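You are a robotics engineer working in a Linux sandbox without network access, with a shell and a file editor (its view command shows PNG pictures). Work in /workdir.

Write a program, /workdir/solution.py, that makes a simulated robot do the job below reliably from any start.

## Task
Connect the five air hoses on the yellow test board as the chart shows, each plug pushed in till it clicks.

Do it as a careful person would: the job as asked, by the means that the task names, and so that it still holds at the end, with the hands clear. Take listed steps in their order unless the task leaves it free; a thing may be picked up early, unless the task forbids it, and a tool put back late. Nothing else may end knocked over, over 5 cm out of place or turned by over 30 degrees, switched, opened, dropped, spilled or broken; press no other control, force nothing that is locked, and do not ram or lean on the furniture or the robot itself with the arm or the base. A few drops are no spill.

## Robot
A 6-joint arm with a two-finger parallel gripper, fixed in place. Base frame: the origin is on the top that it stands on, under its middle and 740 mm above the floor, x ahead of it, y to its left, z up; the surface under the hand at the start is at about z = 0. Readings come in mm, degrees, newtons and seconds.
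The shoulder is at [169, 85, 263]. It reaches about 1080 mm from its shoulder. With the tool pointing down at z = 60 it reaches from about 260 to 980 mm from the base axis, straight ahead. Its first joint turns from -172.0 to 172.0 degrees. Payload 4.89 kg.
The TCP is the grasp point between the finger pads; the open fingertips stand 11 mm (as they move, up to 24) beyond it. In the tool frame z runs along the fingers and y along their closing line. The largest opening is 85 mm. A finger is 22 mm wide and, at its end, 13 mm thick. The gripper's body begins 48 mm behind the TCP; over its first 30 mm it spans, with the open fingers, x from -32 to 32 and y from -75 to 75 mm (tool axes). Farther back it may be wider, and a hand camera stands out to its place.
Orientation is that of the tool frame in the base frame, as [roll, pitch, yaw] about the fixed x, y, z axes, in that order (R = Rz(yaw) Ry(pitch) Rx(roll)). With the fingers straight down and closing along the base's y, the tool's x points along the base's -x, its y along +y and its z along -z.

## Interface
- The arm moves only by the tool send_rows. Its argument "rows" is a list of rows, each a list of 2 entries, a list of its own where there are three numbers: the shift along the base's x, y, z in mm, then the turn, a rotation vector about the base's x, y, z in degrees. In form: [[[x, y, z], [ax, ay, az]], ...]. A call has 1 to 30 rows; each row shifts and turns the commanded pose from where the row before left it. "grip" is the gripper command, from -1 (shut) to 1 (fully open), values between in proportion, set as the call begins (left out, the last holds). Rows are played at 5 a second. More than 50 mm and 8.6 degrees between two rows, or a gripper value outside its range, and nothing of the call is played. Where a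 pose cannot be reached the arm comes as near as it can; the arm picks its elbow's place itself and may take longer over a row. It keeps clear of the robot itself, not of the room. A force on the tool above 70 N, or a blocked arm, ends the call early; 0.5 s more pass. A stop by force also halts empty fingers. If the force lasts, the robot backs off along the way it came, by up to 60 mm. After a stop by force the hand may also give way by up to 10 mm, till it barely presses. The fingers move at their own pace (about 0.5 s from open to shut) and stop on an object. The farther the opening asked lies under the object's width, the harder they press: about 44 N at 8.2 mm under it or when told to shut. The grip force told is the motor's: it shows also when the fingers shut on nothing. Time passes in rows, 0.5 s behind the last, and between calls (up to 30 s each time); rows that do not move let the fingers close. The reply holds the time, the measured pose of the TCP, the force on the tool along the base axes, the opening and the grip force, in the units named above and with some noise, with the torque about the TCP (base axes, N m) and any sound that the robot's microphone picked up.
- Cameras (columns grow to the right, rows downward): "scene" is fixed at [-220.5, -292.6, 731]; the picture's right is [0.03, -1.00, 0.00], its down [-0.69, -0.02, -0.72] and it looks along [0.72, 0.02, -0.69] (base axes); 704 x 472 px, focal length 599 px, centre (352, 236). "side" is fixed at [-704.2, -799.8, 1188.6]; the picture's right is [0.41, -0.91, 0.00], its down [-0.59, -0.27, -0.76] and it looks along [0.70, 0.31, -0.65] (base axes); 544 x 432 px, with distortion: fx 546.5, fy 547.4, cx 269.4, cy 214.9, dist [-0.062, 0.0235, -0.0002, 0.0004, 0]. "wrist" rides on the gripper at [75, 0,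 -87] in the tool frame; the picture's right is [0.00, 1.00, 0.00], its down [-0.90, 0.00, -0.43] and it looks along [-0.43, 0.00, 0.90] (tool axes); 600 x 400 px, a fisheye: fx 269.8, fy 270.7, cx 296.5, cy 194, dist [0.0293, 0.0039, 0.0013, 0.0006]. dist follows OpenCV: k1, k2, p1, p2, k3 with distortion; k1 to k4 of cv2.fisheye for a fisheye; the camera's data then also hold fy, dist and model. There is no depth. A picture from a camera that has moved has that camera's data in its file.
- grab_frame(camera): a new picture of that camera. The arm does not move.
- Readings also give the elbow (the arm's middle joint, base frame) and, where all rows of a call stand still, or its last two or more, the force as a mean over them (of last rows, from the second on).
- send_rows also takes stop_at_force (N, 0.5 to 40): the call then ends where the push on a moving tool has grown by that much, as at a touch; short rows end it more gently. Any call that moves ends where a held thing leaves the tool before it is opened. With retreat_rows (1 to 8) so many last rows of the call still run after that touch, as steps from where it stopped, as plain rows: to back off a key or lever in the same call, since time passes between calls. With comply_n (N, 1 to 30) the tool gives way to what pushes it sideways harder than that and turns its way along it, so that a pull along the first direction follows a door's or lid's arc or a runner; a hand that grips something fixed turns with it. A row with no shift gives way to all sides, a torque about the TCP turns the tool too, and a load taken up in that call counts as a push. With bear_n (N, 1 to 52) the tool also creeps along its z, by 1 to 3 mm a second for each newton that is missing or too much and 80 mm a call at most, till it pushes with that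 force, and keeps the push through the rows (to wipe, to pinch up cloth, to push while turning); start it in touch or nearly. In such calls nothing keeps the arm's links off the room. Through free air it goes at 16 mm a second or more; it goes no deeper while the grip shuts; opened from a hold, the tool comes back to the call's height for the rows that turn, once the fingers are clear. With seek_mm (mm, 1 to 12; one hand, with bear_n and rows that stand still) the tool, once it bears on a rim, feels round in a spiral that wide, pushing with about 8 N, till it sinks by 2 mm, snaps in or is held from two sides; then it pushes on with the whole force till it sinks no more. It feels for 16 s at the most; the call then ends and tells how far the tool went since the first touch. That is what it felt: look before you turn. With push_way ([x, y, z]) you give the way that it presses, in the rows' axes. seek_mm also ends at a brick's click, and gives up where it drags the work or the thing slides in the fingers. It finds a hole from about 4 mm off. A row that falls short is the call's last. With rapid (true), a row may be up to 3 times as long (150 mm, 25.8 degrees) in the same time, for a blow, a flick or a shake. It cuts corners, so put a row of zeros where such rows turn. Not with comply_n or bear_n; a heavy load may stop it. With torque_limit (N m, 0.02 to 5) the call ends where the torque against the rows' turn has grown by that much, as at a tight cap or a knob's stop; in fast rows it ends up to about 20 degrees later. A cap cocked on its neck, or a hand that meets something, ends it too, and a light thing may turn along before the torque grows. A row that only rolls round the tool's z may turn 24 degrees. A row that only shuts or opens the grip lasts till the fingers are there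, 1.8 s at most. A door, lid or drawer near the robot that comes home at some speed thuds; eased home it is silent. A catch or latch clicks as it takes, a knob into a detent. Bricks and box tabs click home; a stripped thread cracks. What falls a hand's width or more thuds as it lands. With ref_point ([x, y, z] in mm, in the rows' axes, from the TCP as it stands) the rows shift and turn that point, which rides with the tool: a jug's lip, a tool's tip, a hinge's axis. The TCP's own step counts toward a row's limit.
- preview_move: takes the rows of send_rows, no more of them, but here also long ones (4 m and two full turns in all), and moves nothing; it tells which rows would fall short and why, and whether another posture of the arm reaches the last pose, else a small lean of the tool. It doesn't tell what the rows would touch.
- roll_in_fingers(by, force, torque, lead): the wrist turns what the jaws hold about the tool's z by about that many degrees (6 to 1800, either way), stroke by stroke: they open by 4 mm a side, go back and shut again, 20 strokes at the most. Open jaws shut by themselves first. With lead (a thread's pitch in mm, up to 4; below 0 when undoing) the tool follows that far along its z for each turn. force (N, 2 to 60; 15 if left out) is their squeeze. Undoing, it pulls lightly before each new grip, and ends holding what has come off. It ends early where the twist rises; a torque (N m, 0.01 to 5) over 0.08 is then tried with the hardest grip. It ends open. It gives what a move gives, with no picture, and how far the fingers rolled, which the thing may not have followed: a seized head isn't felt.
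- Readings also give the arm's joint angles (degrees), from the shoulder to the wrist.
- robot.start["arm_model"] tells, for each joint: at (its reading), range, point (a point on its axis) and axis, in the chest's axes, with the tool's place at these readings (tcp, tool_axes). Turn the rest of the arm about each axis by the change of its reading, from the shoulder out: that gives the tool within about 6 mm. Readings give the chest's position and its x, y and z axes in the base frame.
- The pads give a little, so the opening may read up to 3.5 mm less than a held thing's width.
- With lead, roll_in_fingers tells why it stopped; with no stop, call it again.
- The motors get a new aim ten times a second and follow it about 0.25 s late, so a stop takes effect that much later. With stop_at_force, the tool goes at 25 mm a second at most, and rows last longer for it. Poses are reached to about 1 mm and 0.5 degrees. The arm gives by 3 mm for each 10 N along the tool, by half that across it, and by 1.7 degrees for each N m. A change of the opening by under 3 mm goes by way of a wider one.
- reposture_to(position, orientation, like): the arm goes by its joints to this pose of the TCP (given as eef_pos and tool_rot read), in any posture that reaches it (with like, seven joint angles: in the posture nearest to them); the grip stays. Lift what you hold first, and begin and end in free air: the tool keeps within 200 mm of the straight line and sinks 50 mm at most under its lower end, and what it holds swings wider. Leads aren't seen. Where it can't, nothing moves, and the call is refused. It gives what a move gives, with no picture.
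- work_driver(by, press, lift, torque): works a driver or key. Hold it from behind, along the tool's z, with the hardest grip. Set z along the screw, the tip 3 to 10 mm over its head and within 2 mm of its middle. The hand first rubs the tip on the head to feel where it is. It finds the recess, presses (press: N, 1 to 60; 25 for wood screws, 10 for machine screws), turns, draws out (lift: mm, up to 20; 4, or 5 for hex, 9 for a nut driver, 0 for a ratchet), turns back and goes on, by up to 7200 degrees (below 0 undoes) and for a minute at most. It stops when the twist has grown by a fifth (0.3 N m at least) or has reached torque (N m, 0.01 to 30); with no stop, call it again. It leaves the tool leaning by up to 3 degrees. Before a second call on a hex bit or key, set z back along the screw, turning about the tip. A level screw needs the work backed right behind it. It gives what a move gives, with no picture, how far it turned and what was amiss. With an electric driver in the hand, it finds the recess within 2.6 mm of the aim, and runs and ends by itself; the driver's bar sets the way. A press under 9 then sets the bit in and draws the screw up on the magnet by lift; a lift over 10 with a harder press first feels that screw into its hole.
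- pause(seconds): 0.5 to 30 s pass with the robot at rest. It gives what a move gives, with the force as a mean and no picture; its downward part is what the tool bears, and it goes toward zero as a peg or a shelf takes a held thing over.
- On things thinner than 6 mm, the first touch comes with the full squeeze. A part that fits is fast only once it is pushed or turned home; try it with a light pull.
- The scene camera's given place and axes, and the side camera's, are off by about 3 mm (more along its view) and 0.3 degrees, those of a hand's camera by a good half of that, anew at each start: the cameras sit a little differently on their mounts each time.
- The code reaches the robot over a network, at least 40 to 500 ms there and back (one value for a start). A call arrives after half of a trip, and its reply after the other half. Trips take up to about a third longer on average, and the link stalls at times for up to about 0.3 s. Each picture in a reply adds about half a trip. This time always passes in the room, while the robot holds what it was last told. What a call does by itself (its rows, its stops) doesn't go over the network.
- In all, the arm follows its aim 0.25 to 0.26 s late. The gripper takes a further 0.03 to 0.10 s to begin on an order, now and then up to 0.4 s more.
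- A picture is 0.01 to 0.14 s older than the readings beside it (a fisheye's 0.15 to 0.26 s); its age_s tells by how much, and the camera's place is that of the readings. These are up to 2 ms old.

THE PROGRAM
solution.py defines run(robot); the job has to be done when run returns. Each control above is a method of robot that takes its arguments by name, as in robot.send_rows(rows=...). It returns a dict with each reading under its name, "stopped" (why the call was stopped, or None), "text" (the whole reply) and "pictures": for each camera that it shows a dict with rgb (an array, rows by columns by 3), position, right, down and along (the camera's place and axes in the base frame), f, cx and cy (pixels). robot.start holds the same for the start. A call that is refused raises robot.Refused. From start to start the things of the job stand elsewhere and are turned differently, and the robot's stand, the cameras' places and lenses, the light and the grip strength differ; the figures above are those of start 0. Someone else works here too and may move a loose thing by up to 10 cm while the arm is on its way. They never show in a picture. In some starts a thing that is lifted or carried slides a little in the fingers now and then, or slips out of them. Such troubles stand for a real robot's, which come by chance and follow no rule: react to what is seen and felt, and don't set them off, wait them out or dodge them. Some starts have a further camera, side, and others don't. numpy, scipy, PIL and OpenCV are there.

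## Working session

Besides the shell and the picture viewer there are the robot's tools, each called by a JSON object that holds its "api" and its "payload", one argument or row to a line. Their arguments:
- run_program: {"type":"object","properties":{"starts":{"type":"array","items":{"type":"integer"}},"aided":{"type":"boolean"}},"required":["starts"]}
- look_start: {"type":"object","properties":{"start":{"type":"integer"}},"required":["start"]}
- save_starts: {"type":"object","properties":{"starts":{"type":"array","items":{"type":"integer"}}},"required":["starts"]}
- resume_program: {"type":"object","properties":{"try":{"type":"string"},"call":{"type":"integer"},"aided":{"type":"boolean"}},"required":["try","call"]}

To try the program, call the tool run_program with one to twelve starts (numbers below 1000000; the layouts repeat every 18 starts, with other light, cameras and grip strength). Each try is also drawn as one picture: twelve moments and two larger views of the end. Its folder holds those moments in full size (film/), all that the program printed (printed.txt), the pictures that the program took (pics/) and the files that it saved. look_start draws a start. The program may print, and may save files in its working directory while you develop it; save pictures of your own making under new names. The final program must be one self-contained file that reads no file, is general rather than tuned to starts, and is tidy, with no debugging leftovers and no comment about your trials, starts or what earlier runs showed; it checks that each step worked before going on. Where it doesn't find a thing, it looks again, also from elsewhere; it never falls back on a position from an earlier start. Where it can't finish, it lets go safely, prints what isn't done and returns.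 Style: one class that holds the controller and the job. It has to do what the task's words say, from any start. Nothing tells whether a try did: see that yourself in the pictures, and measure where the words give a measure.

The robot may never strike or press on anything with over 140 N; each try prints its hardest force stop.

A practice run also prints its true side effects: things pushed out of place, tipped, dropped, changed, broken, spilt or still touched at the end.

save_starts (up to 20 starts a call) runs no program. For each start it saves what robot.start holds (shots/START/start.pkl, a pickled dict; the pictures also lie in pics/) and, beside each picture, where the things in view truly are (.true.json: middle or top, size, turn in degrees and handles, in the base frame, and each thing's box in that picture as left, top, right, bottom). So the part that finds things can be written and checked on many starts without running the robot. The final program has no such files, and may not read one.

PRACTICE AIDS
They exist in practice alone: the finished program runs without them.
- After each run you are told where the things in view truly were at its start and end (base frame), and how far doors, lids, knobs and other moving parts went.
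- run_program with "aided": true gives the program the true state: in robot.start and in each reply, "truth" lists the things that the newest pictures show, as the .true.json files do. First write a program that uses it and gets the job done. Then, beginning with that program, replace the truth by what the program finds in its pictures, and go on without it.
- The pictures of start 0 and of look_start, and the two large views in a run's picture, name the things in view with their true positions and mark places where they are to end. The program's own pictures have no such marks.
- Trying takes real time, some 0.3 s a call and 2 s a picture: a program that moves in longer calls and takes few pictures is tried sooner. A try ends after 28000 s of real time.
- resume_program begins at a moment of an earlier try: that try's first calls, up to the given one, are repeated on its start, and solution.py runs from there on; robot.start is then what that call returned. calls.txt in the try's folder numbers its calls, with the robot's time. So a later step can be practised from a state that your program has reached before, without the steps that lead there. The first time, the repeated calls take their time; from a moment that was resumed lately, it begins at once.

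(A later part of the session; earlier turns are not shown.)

```bash
cd /workdir/dev; cat p3_ctrl.py
```

```text
class HoseJob:
    """Drives the arm and does the job."""

    def __init__(self, robot):
        self.robot = robot
        self.reading = robot.start
        self.origin, self.axes = np.zeros(3), np.eye(3)
        self.mount = np.zeros(6)
        self.balance = 1.0
        self.board_found = self.calibrated = False
        self.table_edge = None
        self.opening = float(robot.start["opening"])
        self.heard = ""
        self.hold = None
        self.seated = {}
        self.bows = {}
        self.lines = {}
        self.landings = dict.fromkeys(PLAN, 270.0)
        self.refused = []
        self.shifted = []
        self.planned = {}
        self.botched = []
        self.pressed = []
        self.setbacks = 0
        self.tries = dict.fromkeys(PLAN, 0)
        self.unseen = dict.fromkeys(PLAN, 0)
        self.doubt = False
        self.read_arm(robot.start)

    # The arm's geometry

    def read_arm(self, start):
        model = start["arm_model"]
        point, axis = np.array(model["point"], float), np.array(model["axis"], float)
        point += start["chest position"]
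        tcp = np.array(model["tcp"], float) + start["chest position"]

        def flat_length(v):
            return np.linalg.norm(v - (v @ axis[1]) * axis[1])

        self.arm = SimpleNamespace(
            pivot=point[0], side=(point[5] - point[0]) @ axis[1], upper=flat_length(point[3] - point[1]),
            fore=flat_length(point[4] - point[3]), wrist=abs((tcp - point[5]) @ axis[5]),
            tool=abs((tcp - point[5]) @ axis[6]), ranges=np.delete(np.array(model["range"], float), 2, 0))

    def wrist_axes(self, positions, fingers):
        """For TCP places and finger directions in the base frame: the wrist's place and the arm's axes there."""
        wrist = positions - self.arm.tool * fingers
        out = wrist - self.arm.pivot
        radius = np.maximum(np.hypot(out[:, 0], out[:, 1]), self.arm.side + 1)
        swing = azimuth_of(out) - np.degrees(np.arcsin(self.arm.side / radius))
        left = heading(swing + 90)
        return wrist, swing, left, unit(np.cross(left, fingers))

    def posture(self, positions, rotations):
        """Joint angles (elbow up), how many degrees the nearest is from its end, and balls round the arm."""
        arm = self.arm
        positions, rotations = positions @ self.axes.T + self.origin, self.axes @ rotations
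        x, z = rotations[:, :, 0], rotations[:, :, 2]
        wrist, swing, left, back = self.wrist_axes(positions, z)
        ahead = heading(swing)
        knuckle = wrist + arm.wrist * back
        out, high = ((knuckle - arm.pivot) * ahead).sum(1), knuckle[:, 2] - arm.pivot[2]
        bend = np.arccos(np.clip((out ** 2 + high ** 2 - arm.upper ** 2 - arm.fore ** 2)
                                 / (2 * arm.upper * arm.fore), -1, 1))
        lean = np.arctan2(out, high) - np.arctan2(arm.fore * np.sin(bend), arm.upper + arm.fore * np.cos(bend))
        pitch = np.arctan2(back[:, 2], -(back * ahead).sum(1))
        joints = np.degrees(np.stack([
            np.radians(wrap(swing)), lean, bend, lean + bend - pitch, np.arccos(np.clip((z * left).sum(1), -1, 1)),
            np.arctan2((x * np.cross(z, back)).sum(1), (x * back).sum(1))], 1))
        spare = np.minimum(joints - arm.ranges[:, 0], arm.ranges[:, 1] - joints)
        spare[:, 1] = np.minimum(spare[:, 1], joints[:, 1] + 58)
        spare[:, 2] = np.minimum(joints[:, 2] - 14, 159.3 - joints[:, 2])
        spare[:, 4] = np.minimum(spare[:, 4], np.minimum(joints[:, 4], 180 - joints[:, 4]) - 18)
        elbow = arm.pivot + arm.upper * (np.sin(lean)[:, None] * ahead + np.cos(lean)[:, None] * UP)
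        inner = knuckle - (arm.side - 7) * left
        balls = [knuckle + 40 * back, knuckle, (knuckle + wrist) / 2, (knuckle + inner) / 2, inner,
                 0.8 * inner + 0.2 * elbow, 0.6 * inner + 0.4 * elbow, 0.3 * inner + 0.7 * elbow]
        balls += [elbow + side * left for side in (7, 70, 120, 155)]
        upper = [arm.pivot + 138 * left + part * (elbow - arm.pivot) for part in (0, 0.25, 0.5, 0.75)]
        return (joints, spare.min(1), (np.stack(balls, 1) - self.origin) @ self.axes,
                (np.stack(upper, 1) - self.origin) @ self.axes)

    # Clearance

    @contextmanager
    def ignoring(self, colour, socket=None):
        """Leave the bow of a hose, and the plug in a socket, out of the clearances for a while."""
        bows, seated = self.bows, self.seated
        self.bows = {other: bow for other, bow in bows.items() if other != colour}
        self.seated = {other: hose for other, hose in seated.items() if other != socket}
        try:
            yield
        finally:
            self.bows, self.seated = bows, seated

    def room_distance(self, points):
        """Distance of points from all that is fixed: table, board, seated plugs, chart, walls, the robot's foot."""
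        base = points @ self.axes.T + self.origin
        column = np.hypot(base[..., 0] - self.arm.pivot[0], base[..., 1] - self.arm.pivot[1]) - 72
        distance = np.minimum(box_distance(base, ROBOT_PLATE), np.maximum(column, base[..., 2] - 340))
        mast = np.linalg.norm(base[..., :2] - ROBOT_MAST, axis=-1) - MAST_RADIUS
        distance = np.minimum(distance, np.minimum(mast, points[..., 2]))
        if not self.board_found:
            return distance
        x, y, z = points[..., 0], points[..., 1], points[..., 2]
        chart = np.maximum((108 + 0.3 * z - y) * 0.95, z - 270)
        distance = np.minimum(distance, np.minimum(chart, np.minimum(390 - y, 590 - x)))
        low = z < 170
        near, nearest = points[low], distance[low]
        for part in BOARD_PARTS:
            nearest = np.minimum(nearest, box_distance(near, part))
        for name, mouth in SOCKETS.items():
            top = mouth[2] + (SEATED - TAIL if name in self.seated else 0)
            off = np.hypot(near[:, 0] - mouth[0], near[:, 1] - mouth[1]) - 8.5
            nearest = np.minimum(nearest, np.maximum(off, near[:, 2] - top))
        distance[low] = nearest
        return distance

    def clearances(self, positions, rotations, opening=PICK_OPENING, slack=0.0):
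        """For many poses: joints, spare joint travel, room at the fingertips and the rest, depth into hose bows."""
        joints, spare, arm_balls, upper_arm = self.posture(positions, rotations)
        fingers = positions[:, None] + finger_points(opening) @ rotations.transpose(0, 2, 1)
        hand = positions[:, None] + HAND_BALLS[:, :3] @ rotations.transpose(0, 2, 1)
        balls = np.concatenate([hand, arm_balls], 1)
        radii = np.concatenate([HAND_BALLS[:, 3], [48.0] * 8, [62.0] * 4])
        body = (self.room_distance(balls) - radii).min(1)
        own = np.linalg.norm(hand[:, :, None] - upper_arm[:, None], axis=-1) - HAND_BALLS[:, 3, None] - 66
        brush = np.zeros(len(positions))
        for colour, bow in self.bows.items():
            curtain, stray = hose_curtain(bow)
            margin = slack + stray + (10 if len(self.seated_ends(colour)) == 2 else 18)
            gap = cdist(balls.reshape(-1, 3), curtain).reshape(len(balls), -1, len(curtain)) - radii[:, None]
            tips = cdist(fingers[:, ::7].reshape(-1, 3), curtain).reshape(len(balls), -1, len(curtain))
            brush += (np.clip(margin - np.minimum(gap.min(1), tips.min(1)), 0, 50) ** 2).sum(1) / 120
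        return SimpleNamespace(joints=joints, spare=spare, tips=self.room_distance(fingers).min(1),
                               body=np.minimum(body, own.min((1, 2))), brush=brush)

    def pose_costs(self, positions, rotations, tips=15.0, body=12.0, opening=PICK_OPENING, slack=0.0):
        """A cost for each pose, infinite where the arm can't or mustn't go, and the joint angles."""
        room = self.clearances(np.asarray(positions), np.asarray(rotations), opening, slack)
        cost = room.brush + 0.5 * np.maximum(12 - room.spare, 0) + 0.3 * np.maximum(25 - room.body, 0)
        return np.where((room.spare > 3) & (room.tips >= tips) & (room.body >= body), cost, np.inf), room.joints

    # Moving

    @property
    def pose(self):
        rotation = Rotation.from_euler("xyz", self.reading["tool_rot"], degrees=True).as_matrix()
        return (np.array(self.reading["eef_pos"], float) - self.origin) @ self.axes, self.axes.T @ rotation

    def send(self, rows, **options):
        self.reading = self.robot.send_rows(rows=rows, **options)
        self.heard += " " + str(self.reading.get("heard") or "")
        return self.reading["stopped"]

    def rest(self, rows=1, **options):
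        return self.send([[[0, 0, 0], [0, 0, 0]]] * rows, **options)

    def set_opening(self, opening):
        self.opening = opening
        self.rest(3, grip=opening / 42.5 - 1)

    def trace(self, poses, shift=30.0, swing=7.5):
        """Closely spaced poses along straight legs, rolling the wrist the way round that its range allows."""
        positions, rotations = [poses[0][0][None]], [poses[0][1][None]]
        rolls = self.posture(np.array([p for p, _ in poses]), np.array([r for _, r in poses]))[0][:, 5]
        for (p0, r0), (p1, r1), roll0, roll1 in zip(poses, poses[1:], rolls, rolls[1:]):
            t = np.linspace(0, 1, 61)[:, None]
            places, z = p0 + t * (p1 - p0), unit(r0[:, 2] + t * (r1[:, 2] - r0[:, 2]))
            back = self.wrist_axes(places @ self.axes.T + self.origin, z @ self.axes.T)[3] @ self.axes
            roll = np.radians(roll0 + t * (roll1 - roll0))
            x = np.cos(roll) * back + np.sin(roll) * np.cross(z, back)
            frames = np.stack([x, np.cross(z, x), z], -1)
            turns = np.degrees(np.arccos(np.clip(((frames[1:] * frames[:-1]).sum((1, 2)) - 1) / 2, -1, 1)))
            effort = np.r_[0, np.cumsum(np.maximum(turns / swing, np.linalg.norm(p1 - p0) / 60 / shift) + 1e-9)]
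            marks = np.interp(np.linspace(0, effort[-1], int(effort[-1]) + 2)[1:], effort, np.arange(61))
            low = np.minimum(marks.astype(int), 59)
            u, _, v = np.linalg.svd(frames[low] + (marks - low)[:, None, None] * (frames[low + 1] - frames[low]))
            positions.append(p0 + marks[:, None] / 60 * (p1 - p0))
            rotations.append(u @ v)
        return np.concatenate(positions), np.concatenate(rotations)

    def path_cost(self, poses, margin):
        """Length plus brushing of a path; infinite if it comes closer to things than its own ends do."""
        positions, rotations = self.trace(poses, 20.0, 10.0)
        room = self.clearances(positions, rotations, self.opening, margin)
        for values, wanted in ((room.spare, 2.0), (room.tips, margin), (room.body, margin)):
            if values.min() < min(wanted, values[0], values[-1]) - 1:
                return np.inf
        return 0.3 * len(positions) + 0.5 * room.brush.sum()

    def follow(self, poses, shift=30.0, swing=7.5, settle=1, **options):
        """Go through these poses; gives the reason if the move was stopped."""
        positions, rotations = self.trace([self.pose] + list(poses), shift, swing)
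        shifts = np.diff(positions, axis=0) @ self.axes.T
        turns = Rotation.from_matrix(rotations[1:] @ rotations[:-1].transpose(0, 2, 1)).as_rotvec(degrees=True)
        rows = [[s.tolist(), t.tolist()] for s, t in zip(shifts, turns @ self.axes.T)]
        rows += [[[0, 0, 0], [0, 0, 0]]] * settle
        for first in range(0, len(rows), 30):
            stopped = self.send(rows[first:first + 30], **options)
            if stopped:
                return stopped
            if np.linalg.norm(self.pose[0] - positions[min(first + 30, len(shifts))]) > 12:
                return "the arm fell short"
        return None

    def move(self, poses, shift=30.0, swing=7.5, **options):
        stopped = self.follow(poses, shift, swing, **options)
        if stopped:
            raise RuntimeError(f"a move ended early ({stopped})")

    def ways(self, start, goal):
        """Ways between two poses, in groups: over the top, wide of the robot, and by the front of the board."""
        ways = [[goal]]
        for height, forward in product((150, 240, 310), (0, 140)):
            over = [(np.array([p[0], min(p[1], -forward) if forward else p[1], max(p[2], height)]), r)
                    for p, r in (start, goal)]
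            ways += [[over[0], over[1], goal], [over[0], goal], [over[1], goal]]
        yield ways
        positions, rotations = self.trace([start, goal])
        middle = len(positions) // 2
        outward = unit((positions[middle] - (self.arm.pivot - self.origin) @ self.axes) * (1, 1, 0))
        yield [[(positions[middle] + out * outward + rise * UP, rotation), goal] for out in (90, 180, 270)
               for rise in (0, 100) for rotation in (rotations[middle], start[1], goal[1])]
        yield [[(np.array([x, -150.0, height]), tool_axes(azimuth, 0)), goal]
               for x, height, azimuth in product((-60, 120), (220, 300), (110, 180, 250))]

    def route(self, start, goal, margin):
        """The cheapest way of the first group that has a clear one, or None."""
        for ways in self.ways(start, goal):
            costs = [self.path_cost([start] + way, margin) for way in ways]
            if min(costs) < np.inf:
                return ways[int(np.argmin(costs))]
        return None

    def travel(self, poses, costs=0.0):
        """Take the empty hand to the handiest of these poses."""
        if not len(poses):
            raise RuntimeError("no pose to go to")
        positions, rotations = np.array([p for p, _ in poses]), np.array([r for _, r in poses])
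        total, joints = self.pose_costs(positions, rotations, slack=15.0)
        total = 2 * total + costs + np.abs(joints[:, 5] - self.reading["joint angles"][-1]) / 40
        for margin, index in product((15.0, 5.0), np.argsort(total)[:6]):
            way = total[index] < np.inf and self.route(self.pose, poses[index], margin)
            if way:
                return self.move(way, 35.0, 8.0, settle=2)
        raise RuntimeError("no clear way for the arm")

    # Looking

    def placed(self, view):
        return placed_view(view, self.origin, self.axes, self.mount)

    def raw_look(self):
        reply = self.robot.grab_frame(camera="wrist")
        self.truth = reply.get("truth")
        self.heard += " " + str(reply.get("heard") or "")
        view = make_view(reply["pictures"]["wrist"], self.balance)
        view.raw = reply["pictures"]["wrist"]["rgb"]
        view.free = free_pixels(view, self.reading["opening"])
        return view

    def look(self):
        return self.placed(self.raw_look())

    @staticmethod
    def viewpoint(eye, target, azimuth):
        """The pose that puts the hand camera at the eye, with the target a little above the picture's middle."""
        sight = unit(np.asarray(target, float) - eye)
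        y = unit(np.cross(sight, heading(azimuth)))
        z = turn(y, 14.0) @ sight
        rotation = np.stack([np.cross(y, z), y, z], -1)
        return eye - rotation @ (75.0, 0.0, -87.0), rotation

    def look_at(self, target, offsets, azimuths, costs=None):
        """Move the hand camera to one of these offsets from the target; earlier entries are preferred."""
        costs = 4.0 * np.arange(len(offsets)) if costs is None else costs
        choices = list(product(enumerate(offsets), enumerate(azimuths)))
        target = np.asarray(target, float)
        self.travel([self.viewpoint(target + offset, target, azimuth) for (_, offset), (_, azimuth) in choices],
                    np.array([costs[i] + 2.0 * j for (i, _), (j, _) in choices]))

    def locate_board(self):
        """Find the board by its colour, then fix it, and the hand camera's mounting, by the sockets."""
        self.origin, self.axes, self.board_found, self.balance = np.zeros(3), np.eye(3), False, 1.0
        views = [make_view(picture) for name, picture in self.robot.start["pictures"].items() if name != "wrist"]
        position, rotation = self.pose
        self.opening = PICK_OPENING
        self.move([(np.r_[position[:2], max(position[2], 340.0)], rotation)], 25.0, grip=PICK_OPENING / 42.5 - 1)
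        ruled_out = []
        for swing in (None, 0, 90, -90):
            if swing is not None:
                self.travel([(np.r_[position[:2], 400.0], tool_axes(azimuth_of(-position) + swing, 0))])
                views += [self.raw_look(), make_view(self.robot.grab_frame(camera="scene")["pictures"]["scene"])]
            score, middle, yaw = find_yellow_board(views, ruled_out)
            if score < 0.15:
                continue
            inward = unit((self.arm.pivot - middle) * (1, 1, 0))
            self.look_at(middle + 50 * UP, [390 * UP + back * inward for back in (0, 70, 140, 220)],
                         (yaw - 90, yaw + 90))
            views.append(self.raw_look())
            score, origin, yaw = match_board(views[-1], middle, yaw)
            self.note("board", score, origin, yaw)
            if score > 0.35:
                self.origin, self.axes, self.board_found = origin, turn(UP, yaw), True
                table = sample(self.placed(views[-1]), views[-1].rgb, level_grid((-300, 300), (-200, -60), 0, 5))
                self.balance = 1 / np.median(table / (table.mean(-1, keepdims=True) + 1e-3), (0, 1))
                return self.calibrate()
            ruled_out.append(middle)
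        raise RuntimeError("the yellow board was not found")

    def calibrate(self):
        views = []
        for target, offset, azimuths in (
                ((-190, 40, 52), (30, -40, 200), (270, 290, 250)), ((-10, 0, 52), (0, -120, 130), (270, 250, 290)),
                ((170, 40, 52), (-50, -40, 200), (250, 230, 210)), ((30, 0, 52), (-80, -20, 170), (180, 200, 160)),
                ((-40, 0, 52), (0, -20, 200), (90, 110, 130))):
            try:
                self.look_at(target, [np.add(offset, (back, -20 * up, 40 * up))
                                      for up in (0, 1, 2) for back in (0, -60, 60)], azimuths)
                views.append(self.raw_look())
            except RuntimeError:
                continue
        origin, yaw, mount, misses = fit_sockets(views, self.origin, azimuth_of(self.axes[:, 0]))
        self.note("calibration", len(misses), np.median(misses), origin, yaw, mount)
        if (misses < 0.8).sum() < max(14, 0.75 * len(misses)):
            raise RuntimeError("too few of the board's sockets could be made out")
        self.origin, self.axes, self.mount, self.calibrated = origin, turn(UP, yaw), mount, True
```

```bash
cd /workdir/dev; sed -n 1,430p p4_job.py
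```

```text
    def survey(self, wide=False):
        """Views of the table in front of the board, and of the board; if wide, from places farther apart."""
        if wide:
            stations = [((-240, -150, 0), -55), ((-120, 30, 30), -70), ((130, 30, 30), -70), ((290, -140, 0), -55)]
        else:
            stations = [((-140, -130, 0), -55), ((10, -115, 0), 30), ((0, 10, 30), -70), ((150, -130, 0), -55)]
        sides = np.r_[np.roll((0, -60, 60), self.setbacks), -120, 120]
        views = []
        for target, back in stations[::1 if self.pose[0][0] < 0 else -1]:
            self.look_at(target, [(side, back, height) for side in sides for height in (340, 385)], (270, 250, 290))
            views.append(self.look())
        if self.table_edge is None:
            self.table_edge = find_table_edge(views)
        self.keep("wide" if wide else "survey", views=views)
        return views

    def close_views(self, place, azimuth):
        """Two views of a plug from close by, if possible from either side of the azimuth in which it points."""
        heights, alongs, sides = spread((175, 230, 290), (50, 0, -60, 110), (90, -90, 45, -45, 0, 150, -150))
        offsets = np.outer(sides, heading(azimuth + 90)) + np.outer(alongs, heading(azimuth)) + np.outer(heights, UP)
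        costs = (heights - 175) / 8 + np.abs(alongs - 40) / 25 + np.abs(np.abs(sides) - 90) / 30
        views = []
        for _ in range(2):
            self.look_at(place, offsets, azimuth + np.array([0, 20, -20, 45, -45, 90, -90]), costs)
            views.append(self.look())
            apart = np.degrees(np.arccos(np.clip(-unit(offsets) @ sight_line(views[0], place), -1, 1)))
            costs = costs + np.maximum(50 - apart, 0) ** 2 / 40
        return views

    # Taking a plug

    def grasp_choices(self, centre, azimuth, dip, sequel, slants=SLANTS):
        """Ways to take a plug by its body, the fingers slanting along it from behind, and what they cost.

        The sequel gives, for each slant, the stances from which the plug could then be pushed in.
        """
        slants, lifts, skews = spread(slants, (-2, 0, 1, 1.5, 2, 3, 4.5, 6), (0, 8, -8, 16, -16, 24, -24))
        axes = heading(azimuth + skews, dip)
        rotations = tool_axes(azimuth + skews, 90 - slants - dip)
        ends = centre + finger_lead(slants, lifts)[:, None] * axes + lifts[:, None] * heading(azimuth + skews, dip - 90)
        positions = ends - FINGER_REACH * rotations[:, :, 2]
        costs, joints = self.pose_costs(positions, rotations, tips=0.2, body=6.0)
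        costs += self.pose_costs(positions - BACK_OFF * rotations[:, :, 2], rotations)[0] / 2
        costs += ((slants - slants[0]) / 6) ** 2 + (lifts + 2) ** 2 / 6 + 3 * np.maximum(lifts - 3, 0) ** 2
        costs += (skews / 6) ** 2
        for slant, stances in sequel.items():
            winding = np.maximum(np.abs(stances.rolls - joints[slants == slant, 5:]) - stances.free_roll, 0)
            costs[slants == slant] += (stances.costs + winding).min(1)
        return costs, positions, rotations, axes

    def plan_grasp(self, plug, views, sequel, like=False):
        """The best way to take a plug that keeps the fingers off the other hoses."""
        azimuth, dip = plug.angles[:2]
        centre = plug.centre
        if centre[2] < (3 if plug.bare else 11.5) and abs(dip) < 9:
            centre, dip = np.r_[centre[:2], 2.5 if plug.bare else BODY_HALF[2]], 0.0
        costs, positions, rotations, axes = self.grasp_choices(centre, azimuth, dip, sequel,
                                                               PINCH_SLANTS if plug.bare else SLANTS)
        costs += 55 * sum(np.linalg.norm(centre - place) < 12 for place in self.refused)
        if like:
            costs[np.abs(self.posture(positions, rotations)[0][:, 5] - self.reading["joint angles"][-1]) > 40] = np.inf
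        fingers = positions[:, None] + finger_points(PICK_OPENING, 3.0) @ rotations.transpose(0, 2, 1)
        touches = {other: touched_volume(views, other, centre, fingers) for other in PLAN if other != plug.colour}

        def costs_without(moved):
            return costs + 3 * np.sqrt(sum(count for other, count in touches.items() if other not in moved))

        best = int(np.argmin(costs_without(())))
        return SimpleNamespace(plug=plug, centre=centre, axis=axes[best], pose=(positions[best], rotations[best]),
                               cost=costs_without(())[best], costs_without=costs_without, touches={other: int(n[best]) for other, n in touches.items() if n[best]})

    def take(self, colour, place, azimuth, sequel, limit=np.inf):
        """Look at the plug near this place from close by, once more on the way in, and grasp it if that is handy."""
        for _ in range(3):
            views = self.close_views(place, azimuth)
            plugs = [plug for plug in find_plugs(views, colour) or [fit_plug(views, colour, place)]
                     if plug and plug.sound and np.linalg.norm(plug.centre - place) < 110]
            if not plugs:
                self.keep("lost", views=views, colour=colour, place=place)
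                self.note("MISHAP0", "not seen", colour)
                azimuth += 30
                continue
            plug = min(plugs, key=lambda plug: np.linalg.norm(plug.centre - place))
            place, azimuth = plug.centre, plug.angles[0]
            for socket in self.seated_ends(colour):
                self.bows[colour] = hose_bow(socket, plug.centre, plug.axis)[:-3]
            with self.ignoring(colour):
                grasp = self.plan_grasp(plug, views, sequel)
            if not grasp.cost < limit:
                self.keep("dear", views=views, colour=colour, place=place)
                self.tell(plug)
                self.note("dear", grasp.cost, limit, grasp.touches)
                return False
            position, rotation = grasp.pose
            self.travel([(position - BACK_OFF * rotation[:, 2], rotation)])
            views.append(self.look())
            plug = fit_plug(views, colour, plug.centre, plug.angles)
            self.tell(plug)
            self.keep("take", plug=plug, views=views)
            if plug and plug.sound and np.linalg.norm(plug.centre - place) < 4:
                with self.ignoring(colour):
                    grasp = self.plan_grasp(plug, views, sequel, like=True)
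                self.note("grasp", grasp.cost, grasp.touches)
                if grasp.cost < np.inf:
                    self.close_on(colour, grasp.centre, grasp.axis, grasp.pose)
                    self.bows.pop(colour, None)
                    return True
        return False

    def pinch(self, grasp):
        """Take a hose by a bare stretch, as neither of its plugs can be had."""
        position, rotation = grasp.pose
        self.travel([(position - BACK_OFF * rotation[:, 2], rotation)])
        self.close_on(grasp.plug.colour, grasp.centre, grasp.axis, grasp.pose, bare=True)

    def close_on(self, colour, centre, axis, pose, bare=False):
        """Slide the open fingers over a plug's body or a bare hose, feeling for things in the way, and shut them."""
        position, rotation = pose
        self.move([(position - 20 * rotation[:, 2], rotation)], 15.0, settle=2)
        if self.follow([pose], 3.0, stop_at_force=5.0):
            self.note("touch", (self.pose[0] - position) @ rotation)
            self.move([(self.pose[0] - 1.0 * rotation[:, 2], rotation)])
        if (position - self.pose[0]) @ rotation[:, 2] < 5:
            self.rest(4, grip=-1.0)
        least, most = (2.5, 9) if bare else (9, 17 if centre[2] < 9 else 21)
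        if not least < self.reading["opening"] < most:
            self.note("closed", self.reading["opening"], (self.pose[0] - position) @ rotation)
            self.refused.append(centre)
            raise RuntimeError(f"the fingers did not get the {colour} plug")
        position, rotation = self.pose
        self.opening = self.reading["opening"]
        self.hold = SimpleNamespace(colour=colour, place=(centre - position) @ rotation * (1, 0, 1), far_end=None, least=least,
                                    slant=np.degrees(np.arctan2(axis @ rotation[:, 0], axis @ rotation[:, 2])))
        self.note("hold", self.reading["opening"], self.reading["grasp_force"], self.hold.place, self.hold.slant)

    def seated_stance(self, socket):
        """The handiest way to grasp the plug that stands in a socket: its cost, the fingers' slant and the azimuth."""
        colour = self.seated[socket]
        trailing = azimuth_of(self.bows[colour][10] - SOCKETS[socket])
        with self.ignoring(colour, socket):
            return min((cost + abs(slant - SLANTS[0]) / 3, slant, azimuth) for slant in SLANTS
                       for stances in [self.stances(usual_hold(slant), socket, trailing)]
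                       for cost, azimuth in zip(stances.costs, stances.azimuths))

    def grip_seated(self, socket, rise=0.0):
        """Grasp the plug that stands in a socket, so far above its seat."""
        colour = self.seated[socket]
        cost, slant, azimuth = self.seated_stance(socket)
        self.note("grip seated", socket, rise, cost, slant, azimuth)
        if cost == np.inf:
            raise RuntimeError(f"the plug in {socket} can't be reached")
        position, rotation = socket_pose(usual_hold(slant), socket, azimuth, TIP - SEATED - rise - 1)
        with self.ignoring(None, socket):
            self.travel([(position - BACK_OFF * rotation[:, 2], rotation)])
        try:
            self.close_on(colour, SOCKETS[socket] + (SEATED + rise) * UP, -UP, (position, rotation))
        finally:
            if self.reading["opening"] < 5:
                del self.seated[socket]
                self.pressed = [other for other in self.pressed if other != socket]

    def held_plug(self):
        """The middle and the axis of the held plug."""
        position, rotation = self.pose
        slant = np.radians(self.hold.slant)
        return position + rotation @ self.hold.place, rotation @ (np.sin(slant), 0, np.cos(slant))

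    def check_hold(self, least_score):
        """See whether the plug still sits in the fingers, and how far it has slid."""
        view = self.look()
        centre, axis = self.held_plug()
        shift, score = body_shift(view, self.hold.colour, centre, axis)
        self.keep("hold", views=[view], pose=self.pose, hold=self.hold)
        self.tell(SimpleNamespace(colour=self.hold.colour, centre=centre, axis=axis, angles=np.array([azimuth_of(self.pose[1][:, 0]), 90, 0]), errors=[self.reading["opening"]], grow=shift, stub=score))
        if self.reading["opening"] < self.hold.least or (abs(shift) > 9 if score > 0.45 else score < least_score):
            raise RuntimeError(f"the {self.hold.colour} plug sits badly in the fingers")
        if score > 0.45:
            self.hold.place = self.hold.place + (shift + 0.5) * axis @ self.pose[1]

    def back_off(self):
        """Draw the open fingers back along themselves, rising too where the wrist would come near things."""
        position, rotation = self.pose
        ends = position - BACK_OFF * rotation[:, 2] + np.outer((0, 15, 30), UP)
        room = np.minimum(*[self.clearances(position + part * (ends - position), np.stack([rotation] * 3)).body
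                            for part in (0.5, 1.0)])
        self.move([(ends[np.argmax(np.minimum(room, 12))], rotation)], 12.0)

    def release(self):
        """Open the fingers, and draw them back if they are down among things."""
        self.hold = None
        self.set_opening(PICK_OPENING)
        if self.pose[0][2] < 120:
            self.back_off()

    # Carrying

    def steer(self, stages):
        """The cheapest smooth way for the held plug through one choice of each stage, or None.

        A stage gives for each choice the plug's middle, the hand's azimuth, the plug's dip and a cost.
        """
        usual_step = np.array([10.0, 10.0, 12.0, 20.0, 20.0, 28.0])
        position, rotation = self.pose
        lifted = (position + 35 * UP, rotation)
        total, before, trail = np.zeros(1), self.posture(lifted[0][None], rotation[None])[0], []
        for centres, azimuths, dips, costs in stages:
            positions, rotations = held_pose(self.hold, centres, azimuths, dips)
            more, joints = self.pose_costs(positions, rotations, tips=2.0, opening=self.opening)
            effort = cdist(joints / usual_step, before / usual_step, "sqeuclidean")
            ways = np.where(effort < 9, total + effort, np.inf)
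            trail.append((positions, rotations, ways.argmin(1)))
            total, before = ways.min(1) + costs + more, joints
            if total.min() == np.inf:
                self.note("steer fails at", len(trail), len(stages))
                return None
        way, choice = [], total.argmin()
        for positions, rotations, earlier in trail[::-1]:
            way.insert(0, (positions[choice], rotations[choice]))
            choice = earlier[choice]
        self.note("steer", total.min(), [round(azimuth_of(r[:, 0]) % 360) for _, r in way], self.path_cost([lifted] + way, 5.0))
        return [lifted] + way if self.path_cost([lifted] + way, 5.0) < np.inf else None

    def carry(self, way):
        self.move(way[:1], 10.0, settle=0)
        self.move(way[1:], 18.0, 6.0, settle=2)

    def edge_risk(self, places):
        return np.maximum(self.table_edge + 100 - places[..., 1], 0) / 20

    def hanging_stages(self, spot, facing, heights_down):
        """Peel the held hose up from over its far end, carry it hanging, and lower that end toward a spot."""
        centre, axis = self.held_plug()
        first_dip = dip_of(axis)
        far_end = np.clip(self.hold.far_end, (-260, self.table_edge + 80, 0), (330, 40, 0))
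        azimuths, heights, nods, dx, dy = spread(range(0, 360, 15), (345, 310), (0, -15, 15), (0, -70, 70), (0, 50, -40))
        strays = (345 - heights) / 35 + np.abs(nods) / 15 + np.hypot(dx, dy) / 50
        stages = []
        for rise, along in zip((0.25, 0.45, 0.65, 0.85) + (1.0,) * 8, (0.0,) * 4 + tuple(np.linspace(0, 1, 8))):
            under = far_end + along * (spot - far_end) + np.stack([dx, dy, 0 * dx], 1)
            centres = centre + rise * (hanging_place(under, azimuths, heights) - centre)
            askew = (1 - rise) * (wrap(azimuths - azimuth_of(centre - far_end)) / 30) ** 2
            stages.append((centres, azimuths, first_dip + rise * (HANG_DIP + nods - first_dip),
                           strays + askew + self.edge_risk(centres) + self.edge_risk(under)))
        swings, nods = spread(range(-30, 31, 15), (0, -15, 15))
        for height in heights_down:
            stages.append((hanging_place(spot, facing + swings, height), facing + swings, HANG_DIP + nods,
                           (swings / 15) ** 2 + np.abs(nods) / 8))
        return stages

    def landing_stages(self, plan):
        """With the free end of the held hose on the table: stand the plug up, turn, and come over a socket."""
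        start = hanging_place(landing_spot(plan.socket, plan.bearing), plan.facing, 245.0)
        goal = SOCKETS[plan.socket] + 70 * UP
        swings, nods, sides, rises = spread(range(-165, 166, 15), (0, -15, -30), (0, 50, -50, 100, -100), (0, -25, 35))
        azimuths = plan.bearing + 180 + swings
        stages = []
        for t in (0.2, 0.4, 0.6, 0.8, 1.0):
            strays = (1 - t) * np.outer(sides, heading(plan.facing + 90)) + np.outer(rises, UP) * (t < 1)
            costs = ((1 - t) * (azimuths - plan.facing) / 25) ** 2 + crowding(azimuths, plan.bearing)
            costs += np.abs(nods) / 15 + np.linalg.norm(strays, axis=1) / 30
            dips = np.interp(t, (0, 0.4), (HANG_DIP, 90)) + nods
            stages.append((start + t * (goal - start) + strays, azimuths, dips, costs))
        stances = self.stances(self.hold, plan.socket, plan.bearing)
        stances.costs += ((stances.azimuths - plan.azimuth) / 15) ** 2
        return stages + [self.socket_stage(plan.socket, stances)]

    @staticmethod
    def socket_stage(socket, stances):
        return SOCKETS[socket] + (TIP + 18) * UP, stances.azimuths, 90.0, stances.costs

    def round_stages(self, anchor, goal, last_dip):
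        """Swing the held plug round the front of its hose's seated end, to over a place."""
        centre, axis = self.held_plug()
        bearings = [wrap(azimuth_of(place - anchor) + 90) - 90 for place in (centre, goal)]
        radii = [np.linalg.norm((place - anchor)[:2]) for place in (centre, goal)]
        dips = dip_of(axis), last_dip
        swings, nods, bulges, heights = spread(range(-60, 171, 10), (0, -15, -30), (0, -40, 30), (0, 45, -20))
        swings *= np.sign(anchor[0] - max(centre, goal, key=lambda place: place[1])[0]) or 1
        stages = []
        for t in np.linspace(0, 1, 10)[1:-1]:
            bearing = np.interp(t, (0, 1), bearings)
            radius = np.minimum(np.interp(t, (0, 1), radii) + bulges * np.sin(np.pi * t), 265)
            centres = anchor * (1, 1, 0) + np.outer(radius, heading(bearing)) + np.outer(125 + heights, UP)
            costs = (swings / 90) ** 2 + np.abs(nods) / 15 + np.abs(bulges) / 40 + np.abs(heights) / 30
            stages.append((centres, bearing + swings, np.interp(t, (0, 0.8), dips) + nods,
                           costs + crowding(bearing + swings, bearing + 180)))
        return stages

    def hangs_over_edge(self, colour):
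        """Whether the scene camera shows a hose of this colour across the table's front edge."""
        picture = self.robot.grab_frame(camera="scene")["pictures"]["scene"]
        view = placed_view(make_view(picture), self.origin, self.axes, np.zeros(6))
        strip = level_grid((-450, 450), (self.table_edge + 12, self.table_edge + 25), HOSE_RADIUS, 2.0)
        thin = cv2.morphologyEx(sample(view, hue_map(view, HUES[colour]), strip), cv2.MORPH_TOPHAT, np.ones((1, 21)))
        return bool((thin.max(1) > 0.6).all())

    def clutter_cost(self, lane):
        """How ill the held hose would lie in a lane: on other hoses and their plugs, above all those that come first."""
        cost = 0.0
        for colour, line in self.lines.items():
            gaps = cdist(lane[:, :2], line[:, :2])
            near = ramp(35 - gaps.min(1), 0, 25)
            cover = 5 * near.mean() + 3 * near.max() + np.maximum(50 - gaps[:, [0, -1]].min(0), 0).sum() / 7
            cost += cover * (1 + (colour in COMES_AFTER[self.hold.colour])) + 6 * near[-6:].mean()
        return cost

    def lay_down(self):
        """Lay the held hose along the board where it is least in the way of the other hoses."""
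        lanes = []
        for x, y, facing in product(range(-140, 261, 50), np.arange(-95.0, self.table_edge + 115, -12.0),
                                    (180, 170, 190, 20)):
            lane = np.array([x, y, 4.0]) + np.linspace(-185, 185, 75)[:, None] * heading(facing)
            spot, end = lane[0] - TRAIL * heading(facing), lane[-1]
            if min(spot[1] - 60, end[1]) < self.table_edge + 60 or max(spot[1], end[1]) > -80 or end[0] > 300:
                continue
            poses = held_pose(self.hold, np.array([hanging_place(spot, facing, 300.0), end + 16 * UP]), facing,
                              np.array([HANG_DIP, 0.0]))
            cost = self.pose_costs(*poses, tips=2.0)[0].sum() + self.edge_risk(end) - spot[1] / 40
            if cost < np.inf:
                lanes.append((cost + self.clutter_cost(lane), spot, facing))
        laid, least_y = 0, self.table_edge
        for cost, spot, facing in sorted(lanes, key=lambda lane: lane[0])[:60:3]:
            if spot[1] < least_y:
                continue
            self.note("lane", cost, spot, facing)
            swings = np.array([0.0, 10, -10, 20, -20])
            way = self.steer(self.hanging_stages(spot, facing, (305.0,)) + [
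                (spot + reach * heading(facing) + height * UP, facing + swings, dip, np.abs(swings) / 10)
                for reach, height, dip in TRAILING_PATH])
            if way:
                self.hold.far_end = spot
                self.carry(way)
                laid += 1
                if laid == 3 or not self.hangs_over_edge(self.hold.colour):
                    break
                self.note("MISHAP0", "over the edge")
                least_y = min(spot[1] + 50, -110)
        if not laid:
            raise RuntimeError("no room to lay the hose down")
        self.release()

    # Plugging in

    def stances(self, hold, socket, trailing=None):
        """The sides from which the hand may push a plug into a socket, with their costs and wrist rolls."""
        azimuths = np.arange(130.0, 411.0, 5.0)
        positions, rotations = socket_pose(hold, socket, azimuths, TIP - SEATED)
        costs, joints = self.pose_costs(positions, rotations, tips=-5.0, body=4.0, opening=2 * BODY_HALF[1])
        costs += self.pose_costs(positions + 40 * UP, rotations, tips=3.0)[0] / 2
        costs += self.pose_costs(positions - BACK_OFF * rotations[:, :, 2], rotations, tips=3.0)[0] / 2
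        costs += np.abs(azimuths - 270) / 40 + (0 if trailing is None else crowding(azimuths, trailing))
        return SimpleNamespace(azimuths=azimuths, costs=costs, rolls=joints[:, 5], free_roll=120.0)

    def first_sequel(self, colour):
        """For each slant, the handiest stance at either socket of a loose hose, which may turn freely on the way."""
        return {slant: SimpleNamespace(rolls=0.0, free_roll=360.0, costs=min(
            self.stances(usual_hold(slant), socket).costs.min() for socket in PLAN[colour])) for slant in SLANTS}

    def second_sequel(self, first, second):
        trailing = azimuth_of(SOCKETS[first] - SOCKETS[second])
        return {slant: self.stances(usual_hold(slant), second, trailing) for slant in SLANTS}

    def waiting_costs(self, first, second):
        """For bearings round a hose's first socket: the cost of taking its other plug from there to the second."""
        sequel = self.second_sequel(first, second)
        costs = [self.grasp_choices(landing_spot(first, bearing) + 18 * UP, bearing, 42.0, sequel)[0].min()
                 for bearing in BEARINGS]
        return np.minimum(costs, 120)

    def spot_cost(self, colour, spot, views):
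        """How ill a free plug rests in a spot: among other hoses, near the table's edge or near the board."""
        around = level_grid((-36, 37), (-36, 37), 4, 3) + spot
        exposed = 1 + 6 * ramp(self.table_edge + 75 - around[..., 1], 0, 40)
        clutter = sum((presence(views, other, around) * exposed).mean() for other in PLAN if other != colour)
        return 20 * clutter + self.edge_risk(spot) + max(self.table_edge + 50 - spot[1], 0, (spot[1] + 140) / 6)

    def resting_costs(self, colour, views):
        """For bearings round a hose's seated end: the cost of leaving its free plug there."""
        first, second = self.sockets_of(colour)
        with self.ignoring(colour):
            waiting = gaussian_filter1d(self.waiting_costs(first, second), 1.2)
        return waiting + [self.spot_cost(colour, spot, views) for spot in landing_spot(first, BEARINGS)]

    def plan_landings(self, views):
        """Sockets for the held plug, with bearings on which the other plug can await its turn; the best first."""
        colour = self.hold.colour
        plans = []
        for first, second in (PLAN[colour], PLAN[colour][::-1]):
            waiting = self.waiting_costs(first, second)
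            after_sweep = minimum_filter1d(gaussian_filter1d(waiting, 1.2), 11) + 35
            waiting = gaussian_filter1d(np.minimum(waiting, after_sweep), 1.3)
            waiting += [self.spot_cost(colour, spot, views) for spot in landing_spot(first, BEARINGS)]
            for bearing in np.arange(195.0, 346.0, 10.0):
                spot = landing_spot(first, bearing)
                if not self.table_edge + 50 < spot[1] < -95:
                    continue
                stances = self.stances(self.hold, first, bearing)
                swings = np.arange(-60.0, 61.0, 15.0)
                facings = bearing + 180 + swings
                hanging = held_pose(self.hold, hanging_place(spot, facings, 280.0), facings, HANG_DIP)
                hangs, joints = self.pose_costs(*hanging)
                turns = wrap(stances.azimuths - bearing - 180)
                costs = (hangs + (swings / 15) ** 2)[:, None] + stances.costs + turning_cost(turns)
                costs += np.maximum(np.abs(stances.rolls - joints[:, 5:]) - stances.free_roll, 0)
                rests = drifted(first, bearing, turns)
                costs += np.interp(rests, BEARINGS, waiting).mean(1)
                swing, stance = np.unravel_index(costs.argmin(), costs.shape)
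                rest = rests[stance].mean()
                cost = costs.min() + self.spot_cost(colour, spot, views)
                cost += 40 * sum(socket == first and abs(old - bearing) < 25 for socket, old in self.botched)
                plans.append(SimpleNamespace(cost=cost, socket=first, bearing=bearing, facing=facings[swing], rest=rest,
                                             azimuth=stances.azimuths[stance]))
        return sorted(plans, key=lambda plan: plan.cost)

    def depth_in(self, socket):
        return SOCKETS[socket][2] + TIP - self.held_plug()[0][2]

    def feel_tip(self, socket, azimuth):
        """Touch the socket's outside with the plug's tip: how much farther toward the hand it is than thought."""
        position, rotation = socket_pose(self.hold, socket, azimuth, 4.0)
        for side in (1, -1):
            out = side * heading(azimuth)
            start = position + 20 * out
            if self.pose_costs([start], [rotation], tips=1.0, body=4.0, opening=self.opening)[0][0] < np.inf:
                self.move([(start + 14 * UP, rotation), (start, rotation)], 5.0, settle=3)
                touched = self.follow([(position - 3 * out, rotation)], 0.6, stop_at_force=2.0)
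                gap = (self.pose[0] - position) @ out
                self.move([(self.pose[0] + 2 * out + rise * UP, rotation) for rise in (0, 14)], 5.0, settle=0)
                self.note("feel", side, bool(touched), side * (TOUCH_GAP - gap))
```

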